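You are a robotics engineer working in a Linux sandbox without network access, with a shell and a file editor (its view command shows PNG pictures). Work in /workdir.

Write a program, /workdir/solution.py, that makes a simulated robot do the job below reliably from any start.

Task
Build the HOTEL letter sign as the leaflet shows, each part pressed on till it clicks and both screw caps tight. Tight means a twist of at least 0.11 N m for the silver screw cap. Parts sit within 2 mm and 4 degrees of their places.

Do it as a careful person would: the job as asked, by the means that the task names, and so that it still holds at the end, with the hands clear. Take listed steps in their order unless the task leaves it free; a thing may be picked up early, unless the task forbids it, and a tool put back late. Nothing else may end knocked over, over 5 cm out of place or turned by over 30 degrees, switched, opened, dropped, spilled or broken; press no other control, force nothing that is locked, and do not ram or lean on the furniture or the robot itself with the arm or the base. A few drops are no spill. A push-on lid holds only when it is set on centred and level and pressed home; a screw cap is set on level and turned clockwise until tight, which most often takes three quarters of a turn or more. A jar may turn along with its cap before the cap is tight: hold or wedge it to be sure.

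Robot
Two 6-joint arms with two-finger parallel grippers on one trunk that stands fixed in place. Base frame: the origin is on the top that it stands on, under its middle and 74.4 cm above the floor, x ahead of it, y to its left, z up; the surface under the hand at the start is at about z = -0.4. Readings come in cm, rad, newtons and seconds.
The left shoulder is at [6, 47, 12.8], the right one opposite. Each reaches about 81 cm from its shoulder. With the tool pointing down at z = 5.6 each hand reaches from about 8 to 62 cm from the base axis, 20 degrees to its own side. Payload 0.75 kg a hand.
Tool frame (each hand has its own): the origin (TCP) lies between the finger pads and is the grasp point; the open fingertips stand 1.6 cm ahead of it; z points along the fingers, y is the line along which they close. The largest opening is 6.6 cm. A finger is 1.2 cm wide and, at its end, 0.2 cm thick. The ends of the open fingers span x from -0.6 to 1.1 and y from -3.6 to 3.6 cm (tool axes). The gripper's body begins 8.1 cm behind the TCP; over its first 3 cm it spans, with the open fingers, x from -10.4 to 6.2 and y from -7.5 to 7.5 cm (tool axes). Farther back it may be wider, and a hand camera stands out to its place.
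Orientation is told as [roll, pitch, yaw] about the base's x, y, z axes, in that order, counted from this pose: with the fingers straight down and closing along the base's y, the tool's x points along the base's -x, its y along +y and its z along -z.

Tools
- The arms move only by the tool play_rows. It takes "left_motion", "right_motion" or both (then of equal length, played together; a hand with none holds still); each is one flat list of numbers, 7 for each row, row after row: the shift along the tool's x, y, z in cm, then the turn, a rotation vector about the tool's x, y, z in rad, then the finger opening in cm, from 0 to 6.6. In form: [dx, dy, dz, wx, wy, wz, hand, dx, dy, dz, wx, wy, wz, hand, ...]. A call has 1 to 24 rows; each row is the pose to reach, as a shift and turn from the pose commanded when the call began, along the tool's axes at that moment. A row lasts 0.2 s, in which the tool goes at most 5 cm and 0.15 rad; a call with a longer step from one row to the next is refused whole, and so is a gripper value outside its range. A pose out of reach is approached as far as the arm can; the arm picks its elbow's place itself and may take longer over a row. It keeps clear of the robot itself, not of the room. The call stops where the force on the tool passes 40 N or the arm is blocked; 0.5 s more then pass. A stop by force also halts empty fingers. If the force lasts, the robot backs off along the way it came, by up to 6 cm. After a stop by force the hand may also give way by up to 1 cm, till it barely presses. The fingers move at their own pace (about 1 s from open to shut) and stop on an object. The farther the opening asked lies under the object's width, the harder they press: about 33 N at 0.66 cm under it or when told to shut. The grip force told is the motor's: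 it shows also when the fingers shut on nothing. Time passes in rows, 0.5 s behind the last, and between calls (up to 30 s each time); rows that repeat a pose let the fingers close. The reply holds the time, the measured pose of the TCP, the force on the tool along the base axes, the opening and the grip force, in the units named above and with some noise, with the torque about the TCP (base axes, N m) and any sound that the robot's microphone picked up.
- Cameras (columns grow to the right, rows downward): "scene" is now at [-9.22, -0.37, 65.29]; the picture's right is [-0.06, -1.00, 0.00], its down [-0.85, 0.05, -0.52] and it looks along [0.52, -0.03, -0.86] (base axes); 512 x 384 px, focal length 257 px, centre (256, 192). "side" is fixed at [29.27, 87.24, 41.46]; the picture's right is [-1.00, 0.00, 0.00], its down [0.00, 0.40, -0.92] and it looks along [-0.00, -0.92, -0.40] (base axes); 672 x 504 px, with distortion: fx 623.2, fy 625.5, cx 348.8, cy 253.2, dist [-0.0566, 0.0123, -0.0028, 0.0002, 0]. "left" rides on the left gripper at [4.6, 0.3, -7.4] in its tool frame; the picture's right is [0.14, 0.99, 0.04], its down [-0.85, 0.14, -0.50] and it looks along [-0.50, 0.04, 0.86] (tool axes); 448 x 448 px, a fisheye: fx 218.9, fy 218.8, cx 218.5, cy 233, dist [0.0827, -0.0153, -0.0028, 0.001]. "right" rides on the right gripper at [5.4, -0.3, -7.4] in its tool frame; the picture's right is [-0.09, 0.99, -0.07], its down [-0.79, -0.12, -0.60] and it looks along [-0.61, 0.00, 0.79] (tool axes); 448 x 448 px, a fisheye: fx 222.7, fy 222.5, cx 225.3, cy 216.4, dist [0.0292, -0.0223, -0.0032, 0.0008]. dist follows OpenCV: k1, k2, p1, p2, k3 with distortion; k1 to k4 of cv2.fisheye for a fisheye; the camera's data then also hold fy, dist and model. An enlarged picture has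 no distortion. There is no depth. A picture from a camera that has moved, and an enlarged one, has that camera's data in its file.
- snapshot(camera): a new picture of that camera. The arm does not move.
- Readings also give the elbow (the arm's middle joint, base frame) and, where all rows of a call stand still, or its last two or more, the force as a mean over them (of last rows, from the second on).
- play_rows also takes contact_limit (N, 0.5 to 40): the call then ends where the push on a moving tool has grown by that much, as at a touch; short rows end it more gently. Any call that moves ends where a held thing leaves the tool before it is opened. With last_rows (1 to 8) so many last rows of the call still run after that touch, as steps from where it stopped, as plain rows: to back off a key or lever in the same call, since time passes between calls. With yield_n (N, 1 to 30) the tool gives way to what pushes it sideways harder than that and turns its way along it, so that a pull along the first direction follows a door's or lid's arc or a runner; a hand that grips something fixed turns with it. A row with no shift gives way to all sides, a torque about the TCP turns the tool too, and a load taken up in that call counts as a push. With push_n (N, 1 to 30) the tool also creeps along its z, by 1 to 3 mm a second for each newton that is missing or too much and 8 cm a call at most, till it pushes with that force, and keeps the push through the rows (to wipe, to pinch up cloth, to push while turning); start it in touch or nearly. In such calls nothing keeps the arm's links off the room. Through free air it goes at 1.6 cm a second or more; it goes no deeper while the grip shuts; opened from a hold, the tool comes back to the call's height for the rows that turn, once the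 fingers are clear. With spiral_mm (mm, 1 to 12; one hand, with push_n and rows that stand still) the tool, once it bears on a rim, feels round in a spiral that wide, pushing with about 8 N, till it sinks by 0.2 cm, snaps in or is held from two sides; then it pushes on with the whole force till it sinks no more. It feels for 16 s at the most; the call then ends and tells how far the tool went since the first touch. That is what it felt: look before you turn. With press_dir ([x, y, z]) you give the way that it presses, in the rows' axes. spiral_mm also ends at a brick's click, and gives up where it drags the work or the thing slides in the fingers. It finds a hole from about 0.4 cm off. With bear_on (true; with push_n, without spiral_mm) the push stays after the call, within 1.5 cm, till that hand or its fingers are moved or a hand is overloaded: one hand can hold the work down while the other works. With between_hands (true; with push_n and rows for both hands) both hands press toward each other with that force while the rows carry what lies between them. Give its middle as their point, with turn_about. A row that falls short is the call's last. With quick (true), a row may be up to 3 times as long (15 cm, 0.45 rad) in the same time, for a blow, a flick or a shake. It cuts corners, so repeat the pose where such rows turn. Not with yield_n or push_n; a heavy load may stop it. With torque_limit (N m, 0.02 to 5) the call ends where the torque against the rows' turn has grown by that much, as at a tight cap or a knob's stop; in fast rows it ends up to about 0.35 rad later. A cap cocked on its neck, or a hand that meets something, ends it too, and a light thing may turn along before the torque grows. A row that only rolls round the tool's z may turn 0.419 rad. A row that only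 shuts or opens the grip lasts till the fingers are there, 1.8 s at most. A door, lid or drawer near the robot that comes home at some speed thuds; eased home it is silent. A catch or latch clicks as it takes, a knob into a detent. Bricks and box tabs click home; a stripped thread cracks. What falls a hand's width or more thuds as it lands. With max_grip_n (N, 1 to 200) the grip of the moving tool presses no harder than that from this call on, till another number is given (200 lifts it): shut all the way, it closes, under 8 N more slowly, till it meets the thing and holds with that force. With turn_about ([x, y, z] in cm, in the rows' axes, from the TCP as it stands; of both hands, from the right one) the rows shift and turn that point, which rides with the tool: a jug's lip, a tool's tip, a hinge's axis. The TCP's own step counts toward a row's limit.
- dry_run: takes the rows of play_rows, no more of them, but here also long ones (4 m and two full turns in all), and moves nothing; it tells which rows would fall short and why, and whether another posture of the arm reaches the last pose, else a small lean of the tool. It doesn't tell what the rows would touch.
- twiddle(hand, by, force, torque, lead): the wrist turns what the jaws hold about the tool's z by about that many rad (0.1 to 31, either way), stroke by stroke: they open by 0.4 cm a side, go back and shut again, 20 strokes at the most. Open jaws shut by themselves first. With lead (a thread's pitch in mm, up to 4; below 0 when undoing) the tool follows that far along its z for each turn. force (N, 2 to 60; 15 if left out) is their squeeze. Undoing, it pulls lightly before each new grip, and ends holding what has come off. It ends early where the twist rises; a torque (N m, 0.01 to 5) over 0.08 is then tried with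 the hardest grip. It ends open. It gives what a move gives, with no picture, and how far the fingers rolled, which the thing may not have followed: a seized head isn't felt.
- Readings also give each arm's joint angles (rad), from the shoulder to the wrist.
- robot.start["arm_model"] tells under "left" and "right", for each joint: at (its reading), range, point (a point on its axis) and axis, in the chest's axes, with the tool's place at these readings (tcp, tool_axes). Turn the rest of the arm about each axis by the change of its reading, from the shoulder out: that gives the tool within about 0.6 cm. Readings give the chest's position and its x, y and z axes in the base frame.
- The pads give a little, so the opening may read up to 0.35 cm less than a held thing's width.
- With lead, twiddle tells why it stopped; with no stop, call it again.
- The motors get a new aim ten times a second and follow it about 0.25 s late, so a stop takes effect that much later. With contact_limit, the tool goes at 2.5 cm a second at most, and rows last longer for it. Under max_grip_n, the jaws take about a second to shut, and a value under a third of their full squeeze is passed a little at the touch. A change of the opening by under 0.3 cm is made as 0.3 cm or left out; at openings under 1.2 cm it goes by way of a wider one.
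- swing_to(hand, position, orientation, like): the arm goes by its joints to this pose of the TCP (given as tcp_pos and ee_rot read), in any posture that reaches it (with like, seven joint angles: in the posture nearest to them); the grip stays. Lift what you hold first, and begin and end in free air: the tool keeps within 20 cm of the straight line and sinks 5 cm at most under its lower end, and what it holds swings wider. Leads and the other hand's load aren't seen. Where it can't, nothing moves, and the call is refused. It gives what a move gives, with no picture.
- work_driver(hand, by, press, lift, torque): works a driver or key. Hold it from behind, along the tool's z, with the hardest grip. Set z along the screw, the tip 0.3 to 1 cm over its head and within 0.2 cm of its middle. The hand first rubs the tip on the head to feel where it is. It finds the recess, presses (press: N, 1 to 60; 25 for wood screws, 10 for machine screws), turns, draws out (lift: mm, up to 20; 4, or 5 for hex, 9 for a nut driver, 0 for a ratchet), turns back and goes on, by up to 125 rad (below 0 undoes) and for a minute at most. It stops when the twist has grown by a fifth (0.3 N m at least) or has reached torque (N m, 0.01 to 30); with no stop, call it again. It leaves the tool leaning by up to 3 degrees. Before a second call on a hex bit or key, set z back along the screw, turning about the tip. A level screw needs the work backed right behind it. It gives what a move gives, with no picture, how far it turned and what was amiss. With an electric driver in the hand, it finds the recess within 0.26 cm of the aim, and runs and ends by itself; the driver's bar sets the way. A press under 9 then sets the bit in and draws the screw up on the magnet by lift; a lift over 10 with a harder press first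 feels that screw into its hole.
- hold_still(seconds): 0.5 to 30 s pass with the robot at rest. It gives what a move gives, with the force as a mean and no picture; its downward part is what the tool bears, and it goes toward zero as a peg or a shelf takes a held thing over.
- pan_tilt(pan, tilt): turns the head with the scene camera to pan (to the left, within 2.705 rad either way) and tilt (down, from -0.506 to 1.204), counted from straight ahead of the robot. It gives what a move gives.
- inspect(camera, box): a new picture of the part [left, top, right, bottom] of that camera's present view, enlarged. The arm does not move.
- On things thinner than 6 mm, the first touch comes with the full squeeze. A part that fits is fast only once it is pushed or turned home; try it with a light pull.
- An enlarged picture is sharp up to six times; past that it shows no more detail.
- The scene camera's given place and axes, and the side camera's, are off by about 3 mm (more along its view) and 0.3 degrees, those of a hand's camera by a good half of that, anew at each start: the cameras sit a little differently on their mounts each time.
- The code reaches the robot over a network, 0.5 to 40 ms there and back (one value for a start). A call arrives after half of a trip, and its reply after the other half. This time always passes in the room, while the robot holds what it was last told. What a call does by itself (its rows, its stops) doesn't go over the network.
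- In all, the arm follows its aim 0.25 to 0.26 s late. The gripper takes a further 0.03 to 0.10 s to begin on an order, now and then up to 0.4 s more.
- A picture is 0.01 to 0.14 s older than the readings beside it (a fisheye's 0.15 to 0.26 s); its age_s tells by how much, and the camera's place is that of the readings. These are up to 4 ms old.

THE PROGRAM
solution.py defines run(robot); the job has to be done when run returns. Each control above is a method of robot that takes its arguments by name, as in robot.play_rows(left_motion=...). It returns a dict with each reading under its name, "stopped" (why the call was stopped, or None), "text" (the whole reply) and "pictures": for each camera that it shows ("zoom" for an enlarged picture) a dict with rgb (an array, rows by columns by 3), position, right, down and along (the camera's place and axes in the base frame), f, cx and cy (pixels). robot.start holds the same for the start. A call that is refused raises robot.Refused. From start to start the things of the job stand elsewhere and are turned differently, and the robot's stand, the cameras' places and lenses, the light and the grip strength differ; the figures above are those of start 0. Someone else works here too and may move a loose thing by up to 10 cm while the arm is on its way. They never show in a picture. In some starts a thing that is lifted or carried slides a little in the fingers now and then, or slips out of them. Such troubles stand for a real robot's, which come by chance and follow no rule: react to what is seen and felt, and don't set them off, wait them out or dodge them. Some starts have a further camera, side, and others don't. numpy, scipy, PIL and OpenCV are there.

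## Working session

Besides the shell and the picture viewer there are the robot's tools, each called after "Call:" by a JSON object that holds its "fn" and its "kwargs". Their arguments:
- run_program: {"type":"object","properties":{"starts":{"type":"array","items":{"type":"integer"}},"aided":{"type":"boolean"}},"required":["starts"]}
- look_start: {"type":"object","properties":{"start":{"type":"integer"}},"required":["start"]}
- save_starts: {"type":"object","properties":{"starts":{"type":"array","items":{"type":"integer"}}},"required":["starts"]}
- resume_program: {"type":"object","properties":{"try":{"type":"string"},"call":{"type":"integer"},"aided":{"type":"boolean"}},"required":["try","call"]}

Start 0 reads:
t: 0.0
left_tcp_pos: [29.16, 20.17, 28.81]
left_ee_rot: [0.017, 0.014, -0.001]
left_contact_force: [0.6, 0.7, 0.1]
left_ft_torque: [-0.03, -0.01, -0.03]
left_gripper_width: 6.59
left_grasp_force: 0.1
left_joint angles: [0.859, 0.017, 0.0, 1.349, 0.0, 1.798, 0.855]
left_elbow: [10.29, 42.11, 42.7]
right_tcp_pos: [34.9, -4.26, 21.05]
right_ee_rot: [-0.021, 0.015, 0.007]
right_contact_force: [-0.2, -0.6, 0.6]
right_ft_torque: [0.0, 0.01, 0.02]
right_gripper_width: 6.59
right_grasp_force: 0.0
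right_joint angles: [0.976, 0.675, 0.0, 0.607, 0.002, 1.885, 0.969]
right_elbow: [19.09, -27.61, 32.5]
chest position: [-0.01, -0.01, 12.81]
chest axes: [[1.0, -0.0003, 0.0], [0.0003, 1.0, 0.0], [0.0, 0.0, 1.0]]
head pan, tilt: [-0.056, 1.028]
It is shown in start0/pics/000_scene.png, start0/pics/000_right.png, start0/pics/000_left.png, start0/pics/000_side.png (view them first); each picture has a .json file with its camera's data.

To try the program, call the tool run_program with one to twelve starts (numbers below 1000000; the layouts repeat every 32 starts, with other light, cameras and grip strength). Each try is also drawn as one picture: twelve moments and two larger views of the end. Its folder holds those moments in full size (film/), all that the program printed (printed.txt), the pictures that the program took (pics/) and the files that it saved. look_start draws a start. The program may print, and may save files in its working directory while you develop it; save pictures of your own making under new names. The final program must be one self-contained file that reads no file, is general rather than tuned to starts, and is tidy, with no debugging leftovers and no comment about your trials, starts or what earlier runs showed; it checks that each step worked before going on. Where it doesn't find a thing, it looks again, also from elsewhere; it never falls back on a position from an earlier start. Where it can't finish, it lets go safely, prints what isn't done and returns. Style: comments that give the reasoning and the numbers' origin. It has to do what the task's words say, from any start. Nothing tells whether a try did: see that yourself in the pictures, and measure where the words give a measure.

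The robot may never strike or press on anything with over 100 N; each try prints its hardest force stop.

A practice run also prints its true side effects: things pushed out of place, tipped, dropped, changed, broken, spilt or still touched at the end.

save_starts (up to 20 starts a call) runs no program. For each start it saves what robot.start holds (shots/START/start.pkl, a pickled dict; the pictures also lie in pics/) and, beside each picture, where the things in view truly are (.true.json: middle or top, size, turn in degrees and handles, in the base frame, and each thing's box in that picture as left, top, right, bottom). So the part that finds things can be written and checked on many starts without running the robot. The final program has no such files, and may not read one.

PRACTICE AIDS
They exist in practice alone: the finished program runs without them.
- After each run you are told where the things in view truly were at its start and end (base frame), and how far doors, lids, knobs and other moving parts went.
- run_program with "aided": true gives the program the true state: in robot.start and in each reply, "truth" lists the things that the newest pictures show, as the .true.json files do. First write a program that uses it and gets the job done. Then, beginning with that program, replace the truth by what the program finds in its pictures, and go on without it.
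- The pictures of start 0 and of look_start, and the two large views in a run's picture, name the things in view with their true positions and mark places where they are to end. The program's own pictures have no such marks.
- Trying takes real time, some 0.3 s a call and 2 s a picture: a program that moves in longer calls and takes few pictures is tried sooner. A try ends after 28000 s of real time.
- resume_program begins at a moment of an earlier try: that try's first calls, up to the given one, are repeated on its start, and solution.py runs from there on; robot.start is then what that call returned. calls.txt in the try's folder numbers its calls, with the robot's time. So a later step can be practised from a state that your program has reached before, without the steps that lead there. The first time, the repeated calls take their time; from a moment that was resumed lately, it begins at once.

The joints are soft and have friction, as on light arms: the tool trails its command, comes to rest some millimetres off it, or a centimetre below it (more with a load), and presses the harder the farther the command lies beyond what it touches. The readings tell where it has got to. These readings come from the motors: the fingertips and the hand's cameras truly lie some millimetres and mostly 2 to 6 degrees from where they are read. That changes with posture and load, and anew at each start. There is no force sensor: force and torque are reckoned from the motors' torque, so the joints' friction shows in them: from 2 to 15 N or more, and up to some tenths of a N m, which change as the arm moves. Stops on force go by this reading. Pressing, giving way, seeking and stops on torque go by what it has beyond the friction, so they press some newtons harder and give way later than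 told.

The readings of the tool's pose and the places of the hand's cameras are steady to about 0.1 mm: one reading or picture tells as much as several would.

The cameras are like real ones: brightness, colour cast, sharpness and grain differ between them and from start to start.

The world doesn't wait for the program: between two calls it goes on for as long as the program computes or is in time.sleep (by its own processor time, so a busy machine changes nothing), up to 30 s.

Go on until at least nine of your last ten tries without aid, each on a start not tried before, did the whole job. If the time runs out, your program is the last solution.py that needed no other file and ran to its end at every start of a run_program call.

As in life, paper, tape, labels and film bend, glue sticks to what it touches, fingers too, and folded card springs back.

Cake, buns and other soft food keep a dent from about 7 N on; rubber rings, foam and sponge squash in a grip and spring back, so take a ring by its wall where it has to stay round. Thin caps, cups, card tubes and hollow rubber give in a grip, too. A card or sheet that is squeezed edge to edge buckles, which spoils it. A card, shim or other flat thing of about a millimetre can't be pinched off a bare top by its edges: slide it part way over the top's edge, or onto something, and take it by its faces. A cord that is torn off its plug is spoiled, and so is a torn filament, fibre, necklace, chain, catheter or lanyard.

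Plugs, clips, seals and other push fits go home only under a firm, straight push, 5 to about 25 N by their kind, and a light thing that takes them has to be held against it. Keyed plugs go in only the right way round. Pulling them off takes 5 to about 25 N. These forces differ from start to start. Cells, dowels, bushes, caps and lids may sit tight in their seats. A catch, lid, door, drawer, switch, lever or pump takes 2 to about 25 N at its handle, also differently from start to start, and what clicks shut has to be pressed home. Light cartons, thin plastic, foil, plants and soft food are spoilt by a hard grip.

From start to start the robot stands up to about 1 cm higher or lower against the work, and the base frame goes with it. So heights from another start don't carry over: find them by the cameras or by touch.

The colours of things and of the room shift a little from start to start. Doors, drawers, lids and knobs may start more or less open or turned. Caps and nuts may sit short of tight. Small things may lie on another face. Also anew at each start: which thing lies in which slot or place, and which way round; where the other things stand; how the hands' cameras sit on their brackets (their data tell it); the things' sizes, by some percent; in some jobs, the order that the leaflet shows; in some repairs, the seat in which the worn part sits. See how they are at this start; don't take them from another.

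```bash
cd /workdir; ls -laR . | head -50; cat start0/pics/*.json; nproc; free -g; python3 -c "import cv2, scipy, numpy; print(cv2.__version__, scipy.__version__, numpy.__version__)"
```

```text
.:
total 16
drwxr-xr-x  4 agent agent 4096 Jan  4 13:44 .
drwxr-xr-x 22 root  root  4096 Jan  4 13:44 ..
drwxr-xr-x  2 agent agent 4096 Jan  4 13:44 pics
drwxr-xr-x  3 agent agent 4096 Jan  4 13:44 start0

./pics:
total 8
drwxr-xr-x 2 agent agent 4096 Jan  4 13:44 .
drwxr-xr-x 4 agent agent 4096 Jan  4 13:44 ..

./start0:
total 12
drwxr-xr-x 3 agent agent 4096 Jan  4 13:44 .
drwxr-xr-x 4 agent agent 4096 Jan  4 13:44 ..
drwxr-xr-x 2 agent agent 4096 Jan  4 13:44 pics

./start0/pics:
total 1412
drwxr-xr-x 2 agent agent   4096 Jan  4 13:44 .
drwxr-xr-x 3 agent agent   4096 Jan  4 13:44 ..
-rw-r--r-- 1 agent agent    271 Jan  1  1970 000_left.json
-rw-r--r-- 1 agent agent 310493 Jan  1  1970 000_left.png
-rw-r--r-- 1 agent agent    273 Jan  1  1970 000_right.json
-rw-r--r-- 1 agent agent 302335 Jan  1  1970 000_right.png
-rw-r--r-- 1 agent agent    194 Jan  1  1970 000_scene.json
-rw-r--r-- 1 agent agent 342558 Jan  1  1970 000_scene.png
-rw-r--r-- 1 agent agent    271 Jan  1  1970 000_side.json
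-rw-r--r-- 1 agent agent 461326 Jan  1  1970 000_side.png
{"position": [24.77, 20.28, 36.18], "right": [-0.1338, 0.9908, -0.0173], "down": [0.8614, 0.1249, 0.4924], "along": [0.4901, 0.051, -0.8702], "f": 218.9, "cx": 218.5, "cy": 233.0, "fy": 218.8, "dist": [0.0827, -0.0153, -0.0028, 0.001], "model": "fisheye", "age_s": 0.227}{"position": [29.55, -4.45, 28.59], "right": [0.0883, 0.9951, 0.0445], "down": [0.7986, -0.0974, 0.5939], "along": [0.5954, -0.0168, -0.8033], "f": 222.7, "cx": 225.3, "cy": 216.4, "fy": 222.5, "dist": [0.0292, -0.0223, -0.0032, 0.0008], "model": "fisheye", "age_s": 0.202}{"position": [-9.22, -0.37, 65.29], "right": [-0.0562, -0.9984, 0.0], "down": [-0.855, 0.0481, -0.5164], "along": [0.5156, -0.029, -0.8563], "f": 257.0, "cx": 256.0, "cy": 192.0, "age_s": 0.109}{"position": [29.27, 87.24, 41.46], "right": [-1.0, 0.0035, 0.0], "down": [0.0014, 0.3992, -0.9168], "along": [-0.0032, -0.9168, -0.3992], "f": 623.2, "cx": 348.8, "cy": 253.2, "fy": 625.5, "dist": [-0.0566, 0.0123, -0.0028, 0.0002, 0], "model": "radial", "age_s": 0.106}2
               total        used        free      shared  buff/cache   available
Mem:               3           0           3           0           0           3
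Swap:              0           0           0
4.12.0 1.16.1 2.3.5
```

View /workdir/start0/pics/000_scene.png

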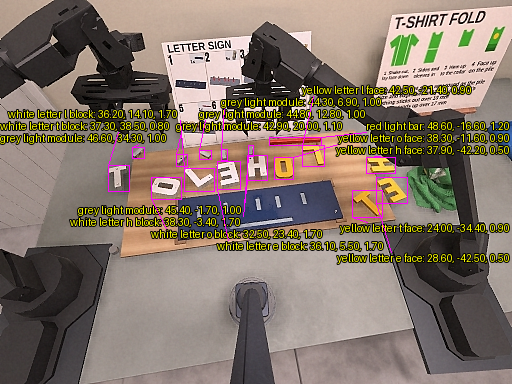

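View /workdir/start0/pics/000_right.png

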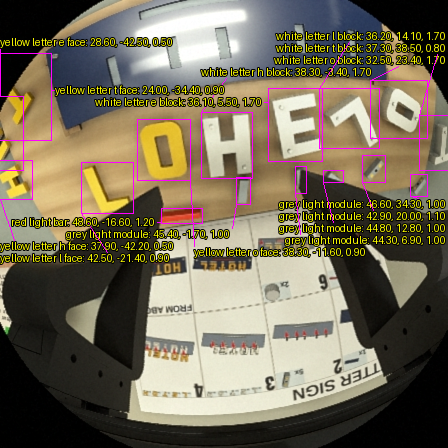

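View /workdir/start0/pics/000_left.png

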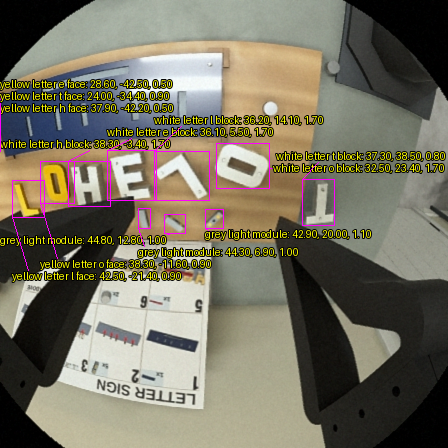

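View /workdir/start0/pics/000_side.png

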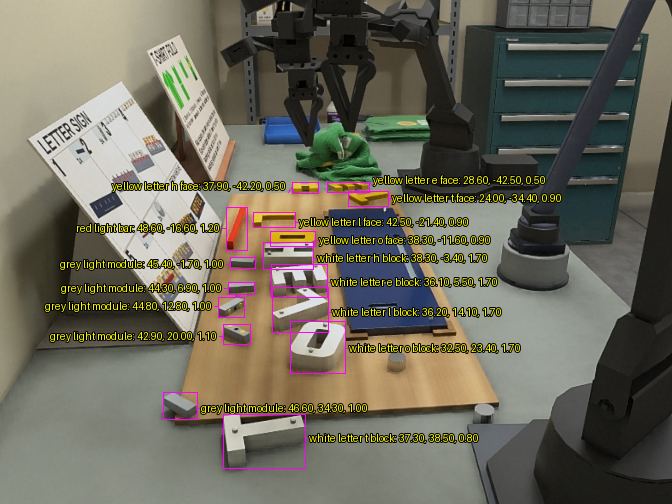

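Call:
{"fn": "save_starts", "kwargs": {"starts": [0,1,2,3,4,5,6,7,8,9,10,11,12,13,14,15]}}

```text
shots/0: start.pkl, pics/000_scene.true.json, pics/000_right.true.json, pics/000_left.true.json, pics/000_side.true.json
shots/1: start.pkl, pics/000_scene.true.json, pics/000_right.true.json, pics/000_left.true.json, pics/000_side.true.json
shots/2: start.pkl, pics/000_scene.true.json, pics/000_right.true.json, pics/000_left.true.json, pics/000_side.true.json
shots/3: start.pkl, pics/000_scene.true.json, pics/000_right.true.json, pics/000_left.true.json, pics/000_side.true.json
shots/4: start.pkl, pics/000_scene.true.json, pics/000_right.true.json, pics/000_left.true.json, pics/000_side.true.json
shots/5: start.pkl, pics/000_scene.true.json, pics/000_right.true.json, pics/000_left.true.json, pics/000_side.true.json
shots/6: start.pkl, pics/000_scene.true.json, pics/000_right.true.json, pics/000_left.true.json, pics/000_side.true.json
shots/7: start.pkl, pics/000_scene.true.json, pics/000_right.true.json, pics/000_left.true.json, pics/000_side.true.json
shots/8: start.pkl, pics/000_scene.true.json, pics/000_right.true.json, pics/000_left.true.json, pics/000_side.true.json
shots/9: start.pkl, pics/000_scene.true.json, pics/000_right.true.json, pics/000_left.true.json, pics/000_side.true.json
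shots/10: start.pkl, pics/000_scene.true.json, pics/000_right.true.json, pics/000_left.true.json, pics/000_side.true.json
shots/11: start.pkl, pics/000_scene.true.json, pics/000_right.true.json, pics/000_left.true.json, pics/000_side.true.json
shots/12: start.pkl, pics/000_scene.true.json, pics/000_right.true.json, pics/000_left.true.json, pics/000_side.true.json
shots/13: start.pkl, pics/000_scene.true.json, pics/000_right.true.json, pics/000_left.true.json, pics/000_side.true.json
shots/14: start.pkl, pics/000_scene.true.json, pics/000_right.true.json, pics/000_left.true.json, pics/000_side.true.json
shots/15: start.pkl, pics/000_scene.true.json, pics/000_right.true.json, pics/000_left.true.json, pics/000_side.true.json
```

Call:
{"fn": "save_starts", "kwargs": {"starts": [16,17,18,19,20,21,22,23,24,25,26,27,28,29,30,31]}}

```text
shots/16: start.pkl, pics/000_scene.true.json, pics/000_right.true.json, pics/000_left.true.json, pics/000_side.true.json
shots/17: start.pkl, pics/000_scene.true.json, pics/000_right.true.json, pics/000_left.true.json, pics/000_side.true.json
shots/18: start.pkl, pics/000_scene.true.json, pics/000_right.true.json, pics/000_left.true.json, pics/000_side.true.json
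shots/19: start.pkl, pics/000_scene.true.json, pics/000_right.true.json, pics/000_left.true.json, pics/000_side.true.json
shots/20: start.pkl, pics/000_scene.true.json, pics/000_right.true.json, pics/000_left.true.json, pics/000_side.true.json
shots/21: start.pkl, pics/000_scene.true.json, pics/000_right.true.json, pics/000_left.true.json, pics/000_side.true.json
shots/22: start.pkl, pics/000_scene.true.json, pics/000_right.true.json, pics/000_left.true.json, pics/000_side.true.json
shots/23: start.pkl, pics/000_scene.true.json, pics/000_right.true.json, pics/000_left.true.json, pics/000_side.true.json
shots/24: start.pkl, pics/000_scene.true.json, pics/000_right.true.json, pics/000_left.true.json, pics/000_side.true.json
shots/25: start.pkl, pics/000_scene.true.json, pics/000_right.true.json, pics/000_left.true.json, pics/000_side.true.json
shots/26: start.pkl, pics/000_scene.true.json, pics/000_right.true.json, pics/000_left.true.json, pics/000_side.true.json
shots/27: start.pkl, pics/000_scene.true.json, pics/000_right.true.json, pics/000_left.true.json, pics/000_side.true.json
shots/28: start.pkl, pics/000_scene.true.json, pics/000_right.true.json, pics/000_left.true.json, pics/000_side.true.json
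shots/29: start.pkl, pics/000_scene.true.json, pics/000_right.true.json, pics/000_left.true.json, pics/000_side.true.json
shots/30: start.pkl, pics/000_scene.true.json, pics/000_right.true.json, pics/000_left.true.json, pics/000_side.true.json
shots/31: start.pkl, pics/000_scene.true.json, pics/000_right.true.json, pics/000_left.true.json, pics/000_side.true.json
```

```bash
cd /workdir; ls shots/0 shots/0/pics; cat shots/0/pics/000_scene.true.json; python3 -c "
import pickle
s=pickle.load(open('shots/0/start.pkl','rb'))
for k,v in s.items():
    if k=='pictures':
        for c,p in v.items(): print(c,{a:(b if a!='rgb' else b.shape) for a,b in p.items()})
    else: print(k,repr(v))
"
```

```text
shots/0:
pics
start.pkl

shots/0/pics:
000_left.json
000_left.png
000_left.true.json
000_right.json
000_right.png
000_right.true.json
000_scene.json
000_scene.png
000_scene.true.json
000_side.json
000_side.png
000_side.true.json
{"time_s": 0.0, "things": [{"name": "grey light module", "centre": [46.6, 34.3, 1.0], "size": [1.1, 3.8, 1.4], "yaw": -18.0, "tilt": 90, "foot_top_z": [0.4, 1.6], "box": [132, 147, 144, 158]}, {"name": "grey light module", "centre": [42.9, 20.0, 1.1], "size": [1.1, 3.8, 1.4], "yaw": -127.0, "tilt": 0, "foot_top_z": [0.4, 1.8], "box": [176, 154, 187, 166]}, {"name": "grey light module", "centre": [44.8, 12.8, 1.0], "size": [1.1, 3.8, 1.4], "yaw": 153.0, "tilt": 90, "foot_top_z": [0.4, 1.6], "box": [199, 150, 211, 159]}, {"name": "grey light module", "centre": [44.3, 6.9, 1.0], "size": [1.1, 3.8, 1.4], "yaw": -95.0, "tilt": 90, "foot_top_z": [0.4, 1.6], "box": [221, 149, 227, 160]}, {"name": "grey light module", "centre": [45.4, -1.7, 1.0], "size": [1.1, 3.8, 1.4], "yaw": -111.0, "tilt": 90, "foot_top_z": [0.4, 1.6], "box": [248, 145, 253, 156]}, {"name":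 "white letter h block", "centre": [38.3, -3.4, 1.7], "size": [5.3, 7.6, 2.6], "yaw": 92.0, "tilt": 0, "foot_top_z": [0.4, 3.0], "box": [247, 155, 267, 180]}, {"name": "white letter o block", "centre": [32.5, 23.4, 1.7], "size": [5.3, 7.6, 2.6], "yaw": 166.0, "tilt": 0, "foot_top_z": [0.4, 3.0], "box": [151, 177, 181, 199]}, {"name": "white letter t block", "centre": [37.3, 38.5, 0.8], "size": [5.3, 7.6, 2.6], "yaw": -76.0, "tilt": 0, "foot_top_z": [-0.4, 2.1], "box": [108, 165, 129, 191]}, {"name": "white letter e block", "centre": [36.1, 5.5, 1.7], "size": [5.3, 7.6, 2.6], "yaw": 102.0, "tilt": 0, "foot_top_z": [0.4, 3.0], "box": [217, 161, 240, 189]}, {"name": "white letter l block", "centre": [36.2, 14.1, 1.7], "size": [5.3, 7.6, 2.6], "yaw": -54.0, "tilt": 0, "foot_top_z": [0.4, 3.0], "box": [184, 168, 214, 191]}, {"name": "yellow letter h face", "centre": [37.9, -42.2, 0.5], "size": [5.3, 7.6, 1.0], "yaw": -175.0, "tilt": 7, "foot_top_z": [-0.4, 1.5], "box": [366, 157, 395, 173]}, {"name": "yellow letter o face", "centre": [38.3, -11.6, 0.9], "size": [5.3, 7.6, 1.0], "yaw": -89.0, "tilt": 0, "foot_top_z": [0.4, 1.4], "box": [274, 157, 293, 179]}, {"name": "yellow letter t face", "centre": [24.0, -34.4, 0.9], "size": [5.3, 7.6, 1.0], "yaw": -59.0, "tilt": 0, "foot_top_z": [0.4, 1.4], "box": [352, 190, 382, 217]}, {"name": "yellow letter e face", "centre": [28.6, -42.5, 0.5], "size": [5.3, 7.6, 1.0], "yaw": 111.0, "tilt": 8, "foot_top_z": [-0.4, 1.5], "box": [376, 177, 407, 203]}, {"name": "yellow letter l face", "centre": [42.5, -21.4, 0.9], "size": [5.3, 7.6, 1.0], "yaw": 94.0, "tilt": 0, "foot_top_z": [0.4, 1.4], "box": [302, 145, 324, 166]}, {"name": "red light bar", "centre": [48.6, -16.6, 1.2], "size": [17.1, 1.1, 1.6], "yaw": 91.0, "tilt": 0, "foot_top_z": [0.4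, 2.0], "box": [269, 137, 321, 145]}]}stopped None
text 't: 0.0\nleft_tcp_pos: [29.16, 20.17, 28.81]\nleft_ee_rot: [0.017, 0.014, -0.001]\nleft_contact_force: [0.6, 0.7, 0.1]\nleft_ft_torque: [-0.03, -0.01, -0.03]\nleft_gripper_width: 6.59\nleft_grasp_force: 0.1\nleft_joint angles: [0.859, 0.017, 0.0, 1.349, 0.0, 1.798, 0.855]\nleft_elbow: [10.29, 42.11, 42.7]\nright_tcp_pos: [34.9, -4.26, 21.05]\nright_ee_rot: [-0.021, 0.015, 0.007]\nright_contact_force: [-0.2, -0.6, 0.6]\nright_ft_torque: [0.0, 0.01, 0.02]\nright_gripper_width: 6.59\nright_grasp_force: 0.0\nright_joint angles: [0.976, 0.675, 0.0, 0.607, 0.002, 1.885, 0.969]\nright_elbow: [19.09, -27.61, 32.5]\nchest position: [-0.01, -0.01, 12.81]\nchest axes: [[1.0, -0.0003, 0.0], [0.0003, 1.0, 0.0], [0.0, 0.0, 1.0]]\nhead pan, tilt: [-0.056, 1.028]'
t 0.0
left_tcp_pos [29.16, 20.17, 28.81]
left_ee_rot [0.017, 0.014, -0.001]
left_contact_force [0.6, 0.7, 0.1]
left_ft_torque [-0.03, -0.01, -0.03]
left_gripper_width 6.59
left_grasp_force 0.1
left_joint angles [0.859, 0.017, 0.0, 1.349, 0.0, 1.798, 0.855]
left_elbow [10.29, 42.11, 42.7]
right_tcp_pos [34.9, -4.26, 21.05]
right_ee_rot [-0.021, 0.015, 0.007]
right_contact_force [-0.2, -0.6, 0.6]
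right_ft_torque [0.0, 0.01, 0.02]
right_gripper_width 6.59
right_grasp_force 0.0
right_joint angles [0.976, 0.675, 0.0, 0.607, 0.002, 1.885, 0.969]
right_elbow [19.09, -27.61, 32.5]
chest position [-0.01, -0.01, 12.81]
chest axes [[1.0, -0.0003, 0.0], [0.0003, 1.0, 0.0], [0.0, 0.0, 1.0]]
head pan, tilt [-0.056, 1.028]
scene {'position': array([-9.22, -0.37, 65.29]), 'right': array([-0.0562, -0.9984,  0.    ]), 'down': array([-0.855 ,  0.0481, -0.5164]), 'along': array([ 0.5156, -0.029 , -0.8563]), 'f': 257.0, 'cx': 256.0, 'cy': 192.0, 'age_s': 0.109, 'rgb': (384, 512, 3)}
right {'position': array([29.55, -4.45, 28.59]), 'right': array([0.0883, 0.9951, 0.0445]), 'down': array([ 0.7986, -0.0974,  0.5939]), 'along': array([ 0.5954, -0.0168, -0.8033]), 'f': 222.7, 'cx': 225.3, 'cy': 216.4, 'fy': 222.5, 'dist': array([ 0.0292, -0.0223, -0.0032,  0.0008]), 'model': 'fisheye', 'age_s': 0.202, 'rgb': (448, 448, 3)}
left {'position': array([24.77, 20.28, 36.18]), 'right': array([-0.1338,  0.9908, -0.0173]), 'down': array([0.8614, 0.1249, 0.4924]), 'along': array([ 0.4901,  0.051 , -0.8702]), 'f': 218.9, 'cx': 218.5, 'cy': 233.0, 'fy': 218.8, 'dist': array([ 0.0827, -0.0153, -0.0028,  0.001 ]), 'model': 'fisheye', 'age_s': 0.227, 'rgb': (448, 448, 3)}
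side {'position': array([29.27, 87.24, 41.46]), 'right': array([-1.    ,  0.0035,  0.    ]), 'down': array([ 0.0014,  0.3992, -0.9168]), 'along': array([-0.0032, -0.9168, -0.3992]), 'f': 623.2, 'cx': 348.8, 'cy': 253.2, 'fy': 625.5, 'dist': array([-0.0566,  0.0123, -0.0028,  0.0002,  0.    ]), 'model': 'radial', 'age_s': 0.106, 'rgb': (504, 672, 3)}
arm_model {'left': {'at': [0.85888, 0.01815, 0.0, 1.34862, 0.0, 1.79682, 0.85591], 'range': [[-3.05433, 3.05433], [-1.81514, 1.22173], [0.0, 0.0], [0.03491, 3.10669], [-3.05433, 3.05433], [-1.8326, 2.19911], [-3.05433, 3.05433]], 'point': [[6.0, 47.0, -4.8], [6.0, 47.0, 0.0], [6.0, 47.0, 0.0], [10.24, 42.08, 29.89], [23.04, 27.25, 33.94], [29.43, 19.84, 35.97], [29.28, 20.01, 25.5]], 'axis': [[0.0, 0.0, -1.0], [0.7572, 0.6532, 0.0], [0.0, 0.0, 0.0], [0.7572, 0.6532, 0.0], [-0.6397, 0.7414, -0.2027], [0.7572, 0.6532, 0.0], [0.0144, -0.0166, 0.9998]], 'slides': [False, False, False, False, False, False, False], 'tcp': [29.16, 20.17, 16.0], 'tool_axes': [[-0.9999, 0.0021, 0.0136], [0.0023, 0.9999, 0.0166], [-0.0136, 0.0166, -0.9998]]}, 'right': {'at': [0.97599, 0.67492, 0.0, 0.6079, 0.0014, 1.88548, 0.96901], 'range': [[-3.05433, 3.05433], [-1.81514, 1.22173], [0.0, 0.0], [0.03491, 3.10669], [-3.05433, 3.05433], [-1.8326, 2.19911], [-3.05433, 3.05433]], 'point': [[6.0, -47.0, -4.8], [6.0, -47.0, 0.0], [6.0, -47.0, 0.0], [19.11, -27.62, 19.71], [29.85, -11.74, 25.38], [35.23, -3.8, 28.22], [35.06, -4.02, 17.75]], 'axis': [[0.0, 0.0, 1.0], [-0.8283, 0.5603, 0.0], [0.0, 0.0, 0.0], [-0.8283, 0.5603, 0.0], [0.5373, 0.7942, 0.284], [-0.8285, 0.56, 0.0013], [-0.0161, -0.0214, -0.9996]], 'slides': [False, False, False, False, False, False, False], 'tcp': [34.91, -4.23, 8.26], 'tool_axes': [[-0.9999, -0.0065, 0.0154], [-0.0068, 0.9998, -0.0213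], [-0.0153, -0.0214, -0.9997]]}}
```

```bash
cd /workdir; mkdir -p v; python3 -c "
import pickle,numpy as np,cv2
from PIL import Image
for j in range(4):
    ims=[]
    for i in range(j*8,j*8+8):
        s=pickle.load(open(f'shots/{i}/start.pkl','rb'))
        ims.append(cv2.resize(s['pictures']['scene']['rgb'][20:300],None,fx=1.5,fy=1.5,interpolation=cv2.INTER_CUBIC))
    Image.fromarray(np.vstack([np.hstack(ims[k*2:k*2+2]) for k in range(4)])).save(f'v/sc{j}.png')
"
```

```text
(no output)
```

View /workdir/v/sc0.png

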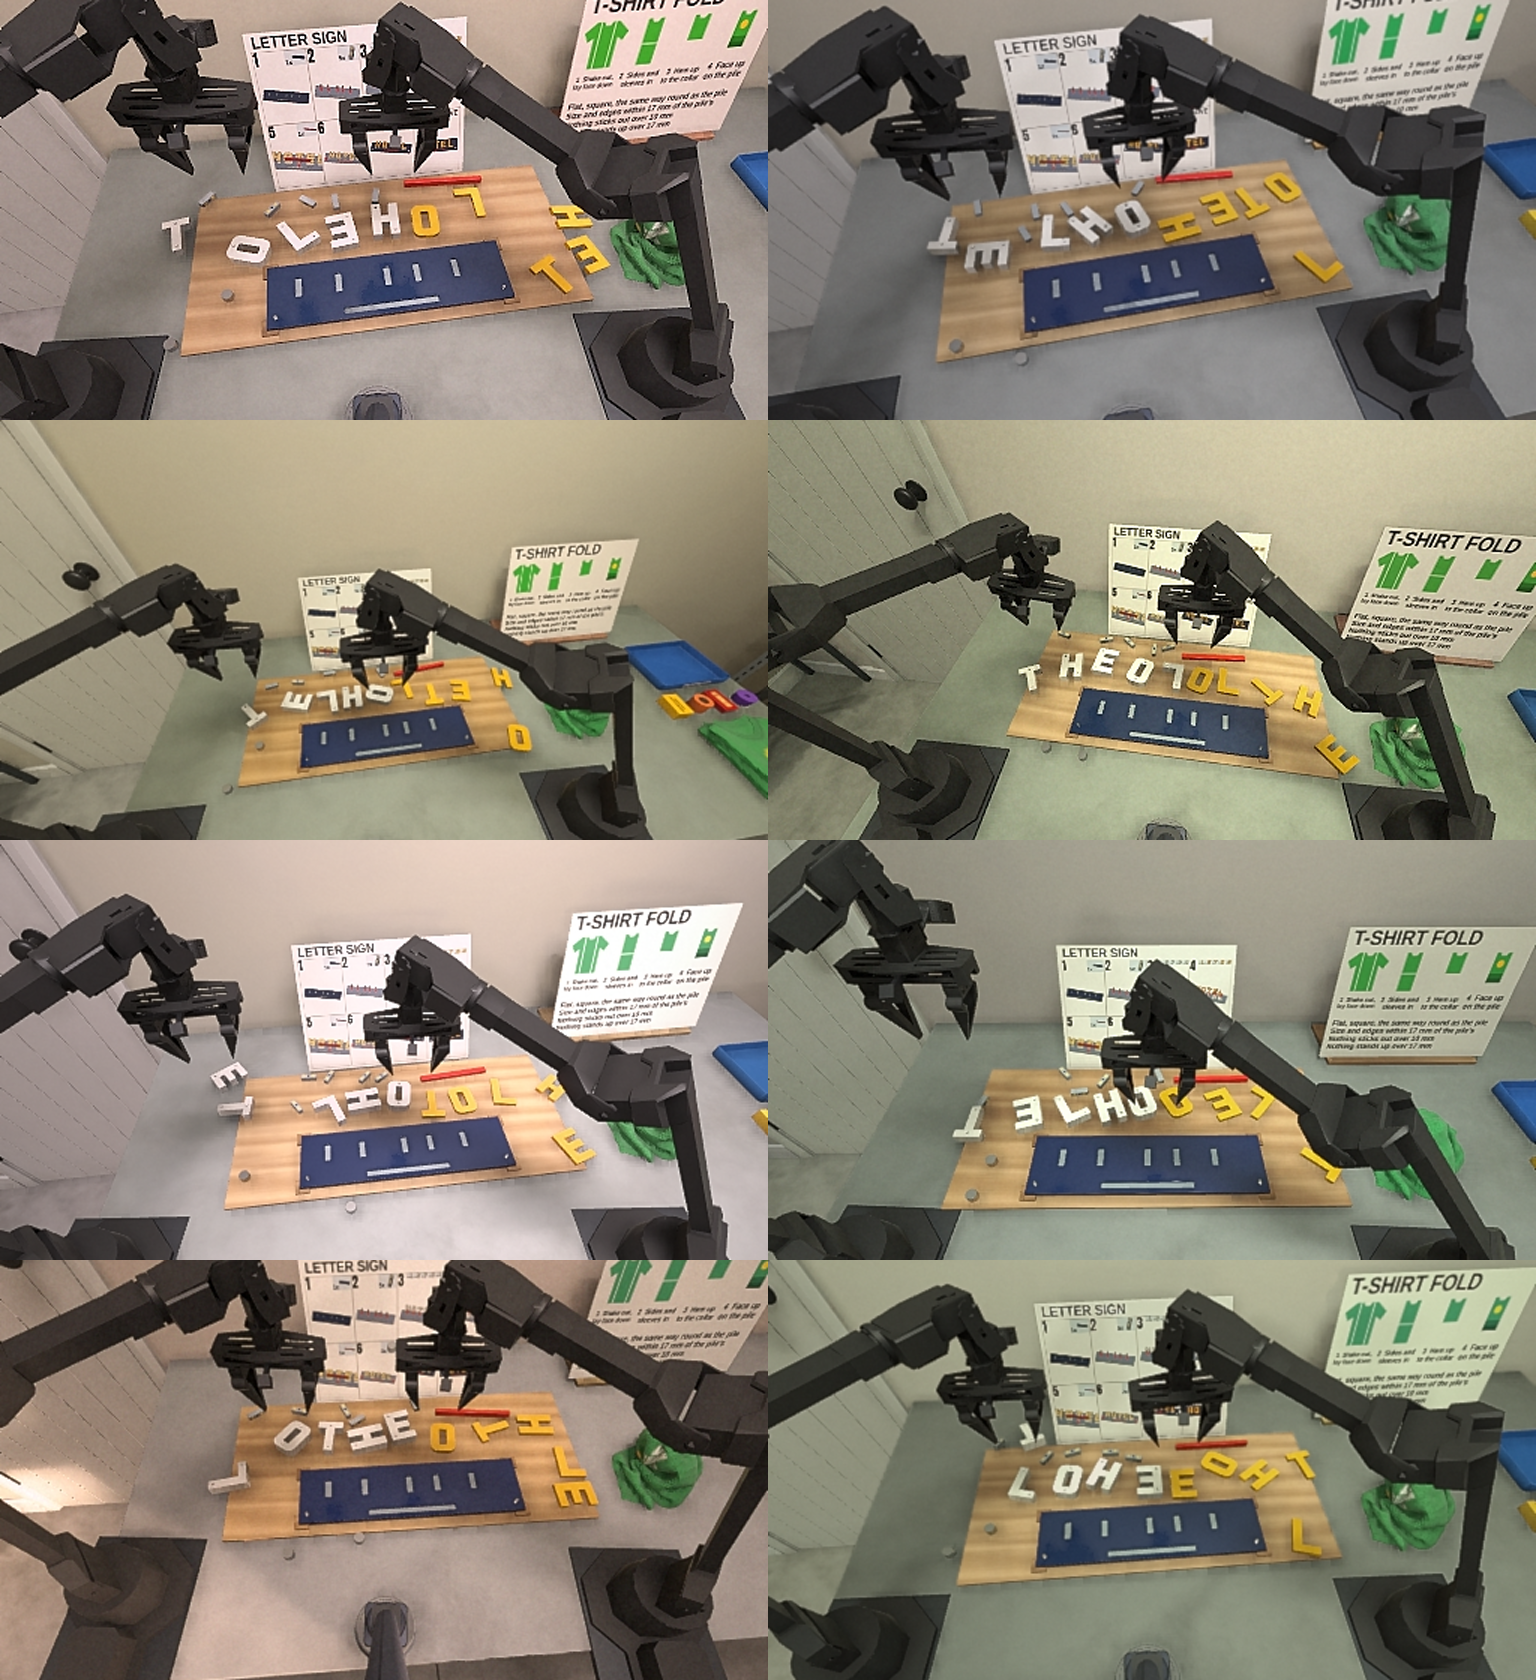

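```bash
cd /workdir; cat > solution.py <<'EOF'
import numpy as np, os, sys, time, pickle
from PIL import Image
def run(robot):
    print(os.getcwd(), os.listdir('.'), sys.version, [m for m in dir(robot) if not m.startswith('_')])
    print(robot.start.get('truth'))
    r=robot.swing_to(hand='right',position=[25,-35,22],orientation=[0,0,0]); print(r['text'])
    r=robot.swing_to(hand='left',position=[25,35,22],orientation=[0,0,0]); print(r['text'])
    r=robot.snapshot(camera='scene'); print(r['text'], r.keys())
    for box in ([155,25,315,150],[160,40,240,100],[235,35,315,95],[170,90,250,150],[240,85,320,145],
                [170,180,255,244],[260,170,345,234],[160,140,245,204],[230,135,315,199],[100,190,185,254]):
        r=robot.inspect(camera='scene',box=box); print(r['text'], {k:(v if k!='rgb' else v.shape) for k,v in r['pictures']['zoom'].items()})
    for box in ([200,250,312,334],[260,300,372,384],[340,280,452,364],[150,380,320,480],[420,370,532,454],[200,180,340,270]):
        r=robot.inspect(camera='side',box=box)
    r=robot.swing_to(hand='right',position=[40,-4,20],orientation=[0,-0.3,0]); print(r['text'])
    r=robot.snapshot(camera='right')
    r=robot.inspect(camera='right',box=[100,100,350,350]); print(r['text'], {k:(v if k!='rgb' else v.shape) for k,v in r['pictures']['zoom'].items()})
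    print(r.get('truth'))
EOF
```

```text
(no output)
```

Call:
{"fn": "run_program", "kwargs": {"starts": [0], "aided": true}}

```text
start 0: the program ran to its end; ended at 6 s after 22 calls; force stops 0; side effects: none; picture: runs/003_start0/film.png
truly, at the start (base frame, cm): grey light module middle [46.6, 34.3, 1.0], turned -18.0 degrees; grey light module middle [42.9, 20.0, 1.1], turned -127.0 degrees; grey light module middle [44.8, 12.8, 1.0], turned 153.0 degrees; grey light module middle [44.3, 6.9, 1.0], turned -95.0 degrees; grey light module middle [45.4, -1.7, 1.0], turned -111.0 degrees; white letter h block middle [38.3, -3.4, 1.7], turned 92.0 degrees; white letter o block middle [32.5, 23.4, 1.7], turned 166.0 degrees; white letter t block middle [37.3, 38.5, 0.8], turned -76.0 degrees; white letter e block middle [36.1, 5.5, 1.7], turned 102.0 degrees; white letter l block middle [36.2, 14.1, 1.7], turned -54.0 degrees; yellow letter h face middle [37.9, -42.2, 0.5], turned -175.0 degrees; yellow letter o face middle [38.3, -11.6, 0.9], turned -89.0 degrees; yellow letter t face middle [24.0, -34.4, 0.9], turned -59.0 degrees; yellow letter e face middle [28.6, -42.5, 0.5], turned 111.0 degrees; yellow letter l face middle [42.5, -21.4, 0.9], turned 94.0 degrees; red light bar middle [48.6, -16.6, 1.2], turned 91.0 degrees
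truly, at the end (base frame, cm): grey light module middle [46.6, 34.3, 1.0], turned -18.0 degrees; grey light module middle [42.9, 20.0, 1.1], turned -127.0 degrees; grey light module middle [44.8, 12.8, 1.0], turned 153.0 degrees; grey light module middle [44.3, 6.9, 1.0], turned -95.0 degrees; grey light module middle [45.4, -1.7, 1.0], turned -111.0 degrees; white letter h block middle [38.3, -3.4, 1.7], turned 92.0 degrees; white letter o block middle [32.5, 23.4, 1.7], turned 166.0 degrees; white letter t block middle [37.3, 38.5, 0.8], turned -76.0 degrees; white letter e block middle [36.1, 5.5, 1.7], turned 102.0 degrees; white letter l block middle [36.2, 14.1, 1.7], turned -54.0 degrees; yellow letter h face middle [37.9, -42.2, 0.5], turned -175.0 degrees; yellow letter o face middle [38.3, -11.6, 0.9], turned -89.0 degrees; yellow letter t face middle [24.0, -34.4, 0.9], turned -59.0 degrees; yellow letter e face middle [28.6, -42.5, 0.5], turned 111.0 degrees; yellow letter l face middle [42.5, -21.4, 0.9], turned 94.0 degrees; red light bar middle [48.6, -16.6, 1.2], turned 91.0 degrees
 it has an f, cx and cy of its own {'position': array([32.62, -4.47, 24.52]), 'right': array([0.0698, 0.9953, 0.0666]), 'down': array([ 0.5934, -0.0951,  0.7993]), 'along': array([ 0.8018, -0.0163, -0.5972]), 'f': 309.4, 'cx': 224.5, 'cy': 204.2, 'age_s': 0.202, 'rgb': (448, 448, 3)}
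[{'name': 'grey light module', 'centre': [46.6, 34.3, 1.0], 'size': [1.1, 3.8, 1.4], 'yaw': -18.0, 'tilt': 90, 'foot_top_z': [0.4, 1.6]}, {'name': 'grey light module', 'centre': [42.9, 20.0, 1.1], 'size': [1.1, 3.8, 1.4], 'yaw': -127.0, 'tilt': 0, 'foot_top_z': [0.4, 1.8]}, {'name': 'grey light module', 'centre': [44.8, 12.8, 1.0], 'size': [1.1, 3.8, 1.4], 'yaw': 153.0, 'tilt': 90, 'foot_top_z': [0.4, 1.6]}, {'name': 'grey light module', 'centre': [44.3, 6.9, 1.0], 'size': [1.1, 3.8, 1.4], 'yaw': -95.0, 'tilt': 90, 'foot_top_z': [0.4, 1.6]}, {'name': 'grey light module', 'centre': [45.4, -1.7, 1.0], 'size': [1.1, 3.8, 1.4], 'yaw': -111.0, 'tilt': 90, 'foot_top_z': [0.4, 1.6]}, {'name': 'white letter h block', 'centre': [38.3, -3.4, 1.7], 'size': [5.3, 7.6, 2.6], 'yaw': 92.0, 'tilt': 0, 'foot_top_z': [0.4, 3.0]}, {'name': 'white letter o block', 'centre': [32.5, 23.4, 1.7], 'size': [5.3, 7.6, 2.6], 'yaw': 166.0, 'tilt': 0, 'foot_top_z': [0.4, 3.0]}, {'name': 'white letter t block', 'centre': [37.3, 38.5, 0.8], 'size': [5.3, 7.6, 2.6], 'yaw': -76.0, 'tilt': 0, 'foot_top_z': [-0.4, 2.1]}, {'name': 'white letter e block', 'centre': [36.1, 5.5, 1.7], 'size': [5.3, 7.6, 2.6], 'yaw': 102.0, 'tilt': 0, 'foot_top_z': [0.4, 3.0]}, {'name': 'white letter l block', 'centre': [36.2, 14.1, 1.7], 'size': [5.3, 7.6, 2.6], 'yaw': -54.0, 'tilt': 0, 'foot_top_z': [0.4, 3.0]}, {'name': 'yellow letter h face', 'centre': [37.9, -42.2, 0.5], 'size': [5.3, 7.6, 1.0], 'yaw': -175.0, 'tilt': 7, 'foot_top_z': [-0.4, 1.5]}, {'name': 'yellow letter o face', 'centre': [38.3, -11.6, 0.9], 'size': [5.3, 7.6, 1.0], 'yaw': -89.0, 'tilt': 0, 'foot_top_z': [0.4, 1.4]}, {'name': 'yellow letter t face', 'centre': [24.0, -34.4, 0.9], 'size': [5.3, 7.6, 1.0], 'yaw': -59.0, 'tilt': 0, 'foot_top_z': [0.4, 1.4]},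 {'name': 'yellow letter e face', 'centre': [28.6, -42.5, 0.5], 'size': [5.3, 7.6, 1.0], 'yaw': 111.0, 'tilt': 8, 'foot_top_z': [-0.4, 1.5]}, {'name': 'yellow letter l face', 'centre': [42.5, -21.4, 0.9], 'size': [5.3, 7.6, 1.0], 'yaw': 94.0, 'tilt': 0, 'foot_top_z': [0.4, 1.4]}, {'name': 'red light bar', 'centre': [48.6, -16.6, 1.2], 'size': [17.1, 1.1, 1.6], 'yaw': 91.0, 'tilt': 0, 'foot_top_z': [0.4, 2.0]}]
```

```bash
cd /workdir; ls -R runs/003_start0 | head -80; cut -c1-400 runs/003_start0/printed.txt | head -120; cat runs/003_start0/calls.txt
```

```text
runs/003_start0:
calls.txt
film
film.png
pics
printed.txt
solution.py

runs/003_start0/film:
00_0s.png
01_0s.png
02_0s.png
03_4s.png
04_4s.png
05_4s.png
06_4s.png
07_4s.png
08_4s.png
09_6s.png
10_6s.png
11_6s.png

runs/003_start0/pics:
000_left.json
000_left.png
000_right.json
000_right.png
000_scene.json
000_scene.png
000_side.json
000_side.png
003_scene.json
003_scene.png
004_zoom.json
004_zoom.png
005_zoom.json
005_zoom.png
006_zoom.json
006_zoom.png
007_zoom.json
007_zoom.png
008_zoom.json
008_zoom.png
009_zoom.json
009_zoom.png
010_zoom.json
010_zoom.png
011_zoom.json
011_zoom.png
012_zoom.json
012_zoom.png
013_zoom.json
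013_zoom.png
014_zoom.json
014_zoom.png
015_zoom.json
015_zoom.png
016_zoom.json
016_zoom.png
017_zoom.json
017_zoom.png
018_zoom.json
018_zoom.png
019_zoom.json
019_zoom.png
021_right.json
021_right.png
022_zoom.json
022_zoom.png
/workdir/runs/003_start0 ['.link', 'solution.py', 'printed.txt', 'pics'] 3.13.15 (main, Aug  5 2026, 12:25:43) [GCC 15.3.0] ['Refused', 'start']
[{'name': 'grey light module', 'centre': [46.6, 34.3, 1.0], 'size': [1.1, 3.8, 1.4], 'yaw': -18.0, 'tilt': 90, 'foot_top_z': [0.4, 1.6]}, {'name': 'grey light module', 'centre': [42.9, 20.0, 1.1], 'size': [1.1, 3.8, 1.4], 'yaw': -127.0, 'tilt': 0, 'foot_top_z': [0.4, 1.8]}, {'name': 'grey light module', 'centre': [44.8, 12.8, 1.0], 'size': [1.1, 3.8, 1.4], 'yaw': 153.0, 'tilt': 90, 'foot_top_z': [
t: 2.3
left_tcp_pos: [29.21, 20.09, 28.82]
left_ee_rot: [0.012, 0.011, -0.002]
left_contact_force: [0.9, -0.9, 1.3]
left_ft_torque: [0.04, 0.02, 0.01]
left_gripper_width: 6.59
left_grasp_force: 0.0
left_joint angles: [0.859, 0.017, 0.0, 1.349, 0.0, 1.792, 0.855]
left_elbow: [10.21, 42.1, 42.7]
right_tcp_pos: [25.04, -34.85, 21.72]
right_ee_rot: [-0.007, 0.014, 0.0]
right_contact_force: [2.3, 1.5, 0.9]
right_ft_torque: [-0.02, 0.05, -0.04]
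right_gripper_width: 6.59
right_grasp_force: 0.0
right_joint angles: [0.567, -0.429, 0.0, 2.03, 0.002, 1.559, 0.567]
right_elbow: [0.01, -50.81, 42.6]
chest position: [-0.01, -0.01, 12.81]
chest axes: [[1.0, 0.0, 0.0], [0.0, 1.0, 0.0], [0.0, 0.0, 1.0]]
head pan, tilt: [-0.056, 1.028]
t: 3.8
left_tcp_pos: [24.96, 34.81, 21.71]
left_ee_rot: [0.009, 0.012, -0.002]
left_contact_force: [1.2, -1.2, 1.0]
left_ft_torque: [0.05, 0.02, 0.02]
left_gripper_width: 6.59
left_grasp_force: 0.0
left_joint angles: [0.572, -0.431, 0.0, 2.032, 0.0, 1.557, 0.569]
left_elbow: [-0.02, 50.9, 42.51]
right_tcp_pos: [24.97, -34.9, 21.67]
right_ee_rot: [-0.007, 0.014, 0.0]
right_contact_force: [1.5, 0.9, 1.7]
right_ft_torque: [0.01, 0.03, 0.0]
right_gripper_width: 6.59
right_grasp_force: 0.1
right_joint angles: [0.567, -0.433, 0.0, 2.033, 0.002, 1.559, 0.567]
right_elbow: [0.0, -50.8, 42.5]
chest position: [-0.01, -0.01, 12.81]
chest axes: [[1.0, 0.0, 0.0], [0.0, 1.0, 0.0], [0.0, 0.0, 1.0]]
head pan, tilt: [-0.056, 1.028]
taken dict_keys(['stopped', 'text', 'taken', 'truth', 'pictures'])
3.07 times; it has an f, cx and cy of its own {'position': array([-9.22, -0.37, 65.29]), 'right': array([-0.0558, -0.9984,  0.    ]), 'down': array([-0.855 ,  0.0478, -0.5164]), 'along': array([ 0.5156, -0.0288, -0.8563]), 'f': 789.6, 'cx': 320.5, 'cy': 513.0, 'age_s': 0.128, 'rgb': (384, 512, 3)}
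6.40 times; it has an f, cx and cy of its own {'position': array([-9.22, -0.37, 65.29]), 'right': array([-0.0558, -0.9984,  0.    ]), 'down': array([-0.855 ,  0.0478, -0.5164]), 'along': array([ 0.5156, -0.0288, -0.8563]), 'f': 1645.0, 'cx': 614.4, 'cy': 972.8, 'age_s': 0.138, 'rgb': (384, 512, 3)}
6.40 times; it has an f, cx and cy of its own {'position': array([-9.22, -0.37, 65.29]), 'right': array([-0.0558, -0.9984,  0.    ]), 'down': array([-0.855 ,  0.0478, -0.5164]), 'along': array([ 0.5156, -0.0288, -0.8563]), 'f': 1645.0, 'cx': 134.4, 'cy': 1004.8, 'age_s': 0.138, 'rgb': (384, 512, 3)}
6.40 times; it has an f, cx and cy of its own {'position': array([-9.22, -0.37, 65.29]), 'right': array([-0.0558, -0.9984,  0.    ]), 'down': array([-0.855 ,  0.0478, -0.5164]), 'along': array([ 0.5156, -0.0288, -0.8563]), 'f': 1645.0, 'cx': 550.4, 'cy': 652.8, 'age_s': 0.125, 'rgb': (384, 512, 3)}
6.40 times; it has an f, cx and cy of its own {'position': array([-9.22, -0.37, 65.29]), 'right': array([-0.0558, -0.9984,  0.    ]), 'down': array([-0.855 ,  0.0478, -0.5164]), 'along': array([ 0.5156, -0.0288, -0.8563]), 'f': 1645.0, 'cx': 102.4, 'cy': 684.8, 'age_s': 0.135, 'rgb': (384, 512, 3)}
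6.00 times; it has an f, cx and cy of its own {'position': array([-9.22, -0.37, 65.29]), 'right': array([-0.0558, -0.9984,  0.    ]), 'down': array([-0.855 ,  0.0478, -0.5164]), 'along': array([ 0.5156, -0.0288, -0.8563]), 'f': 1542.2, 'cx': 517.0, 'cy': 72.0, 'age_s': 0.135, 'rgb': (384, 512, 3)}
6.00 times; it has an f, cx and cy of its own {'position': array([-9.22, -0.37, 65.29]), 'right': array([-0.0558, -0.9984,  0.    ]), 'down': array([-0.855 ,  0.0478, -0.5164]), 'along': array([ 0.5156, -0.0288, -0.8563]), 'f': 1542.2, 'cx': -23.0, 'cy': 132.0, 'age_s': 0.122, 'rgb': (384, 512, 3)}
6.00 times; it has an f, cx and cy of its own {'position': array([-9.22, -0.37, 65.29]), 'right': array([-0.0558, -0.9984,  0.    ]), 'down': array([-0.855 ,  0.0478, -0.5164]), 'along': array([ 0.5156, -0.0288, -0.8563]), 'f': 1542.2, 'cx': 577.0, 'cy': 312.0, 'age_s': 0.132, 'rgb': (384, 512, 3)}
6.00 times; it has an f, cx and cy of its own {'position': array([-9.22, -0.37, 65.29]), 'right': array([-0.0558, -0.9984,  0.    ]), 'down': array([-0.855 ,  0.0478, -0.5164]), 'along': array([ 0.5156, -0.0288, -0.8563]), 'f': 1542.2, 'cx': 157.0, 'cy': 342.0, 'age_s': 0.109, 'rgb': (384, 512, 3)}
6.00 times; it has an f, cx and cy of its own {'position': array([-9.22, -0.37, 65.29]), 'right': array([-0.0558, -0.9984,  0.    ]), 'down': array([-0.855 ,  0.0478, -0.5164]), 'along': array([ 0.5156, -0.0288, -0.8563]), 'f': 1542.2, 'cx': 937.0, 'cy': 12.0, 'age_s': 0.119, 'rgb': (384, 512, 3)}
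t: 6.1
left_tcp_pos: [24.95, 34.87, 21.64]
left_ee_rot: [0.009, 0.012, -0.002]
left_contact_force: [2.0, -2.0, 1.6]
left_ft_torque: [0.05, 0.03, 0.01]
left_gripper_width: 6.59
left_grasp_force: 0.0
left_joint angles: [0.571, -0.433, 0.0, 2.033, 0.0, 1.557, 0.567]
left_elbow: [-0.02, 50.9, 42.51]
right_tcp_pos: [39.91, -4.24, 18.84]
right_ee_rot: [-0.024, -0.277, 0.009]
right_contact_force: [-3.8, -5.6, -2.2]
right_ft_torque: [-0.01, 0.0, 0.07]
right_gripper_width: 6.59
right_grasp_force: 0.0
right_joint angles: [0.988, 0.606, 0.0, 0.831, -0.243, 1.569, 0.967]
right_elbow: [18.11, -28.61, 34.08]
chest position: [-0.01, -0.01, 12.81]
chest axes: [[1.0, 0.0, 0.0], [0.0, 1.0, 0.0], [0.0, 0.0, 1.0]]
head pan, tilt: [-0.056, 1.028]
1.39 times; it has an f, cx and cy of its own {'position': array([32.62, -4.47, 24.52]), 'right': array([0.0698, 0.9953, 0.0666]), 'down': array([ 0.5934, -0.0951,  0.7993]), 'along': array([ 0.8018, -0.0163, -0.5972]), 'f': 309.4, 'cx': 224.5, 'cy': 204.2, 'age_s': 0.202, 'rgb': (448, 448, 3)}
[{'name': 'grey light module', 'centre': [46.6, 34.3, 1.0], 'size': [1.1, 3.8, 1.4], 'yaw': -18.0, 'tilt': 90, 'foot_top_z': [0.4, 1.6]}, {'name': 'grey light module', 'centre': [42.9, 20.0, 1.1], 'size': [1.1, 3.8, 1.4], 'yaw': -127.0, 'tilt': 0, 'foot_top_z': [0.4, 1.8]}, {'name': 'grey light module', 'centre': [44.8, 12.8, 1.0], 'size': [1.1, 3.8, 1.4], 'yaw': 153.0, 'tilt': 90, 'foot_top_z': [
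1 2.3 s swing_to
2 3.8 s swing_to
3 3.8 s snapshot
4 3.8 s inspect
5 3.9 s inspect
6 3.9 s inspect
7 3.9 s inspect
8 3.9 s inspect
9 3.9 s inspect
10 3.9 s inspect
11 3.9 s inspect
12 3.9 s inspect
13 3.9 s inspect
14 3.9 s inspect
15 4.0 s inspect
16 4.0 s inspect
17 4.0 s inspect
18 4.0 s inspect
19 4.0 s inspect
20 6.1 s swing_to
21 6.1 s snapshot
22 6.1 s inspect
```

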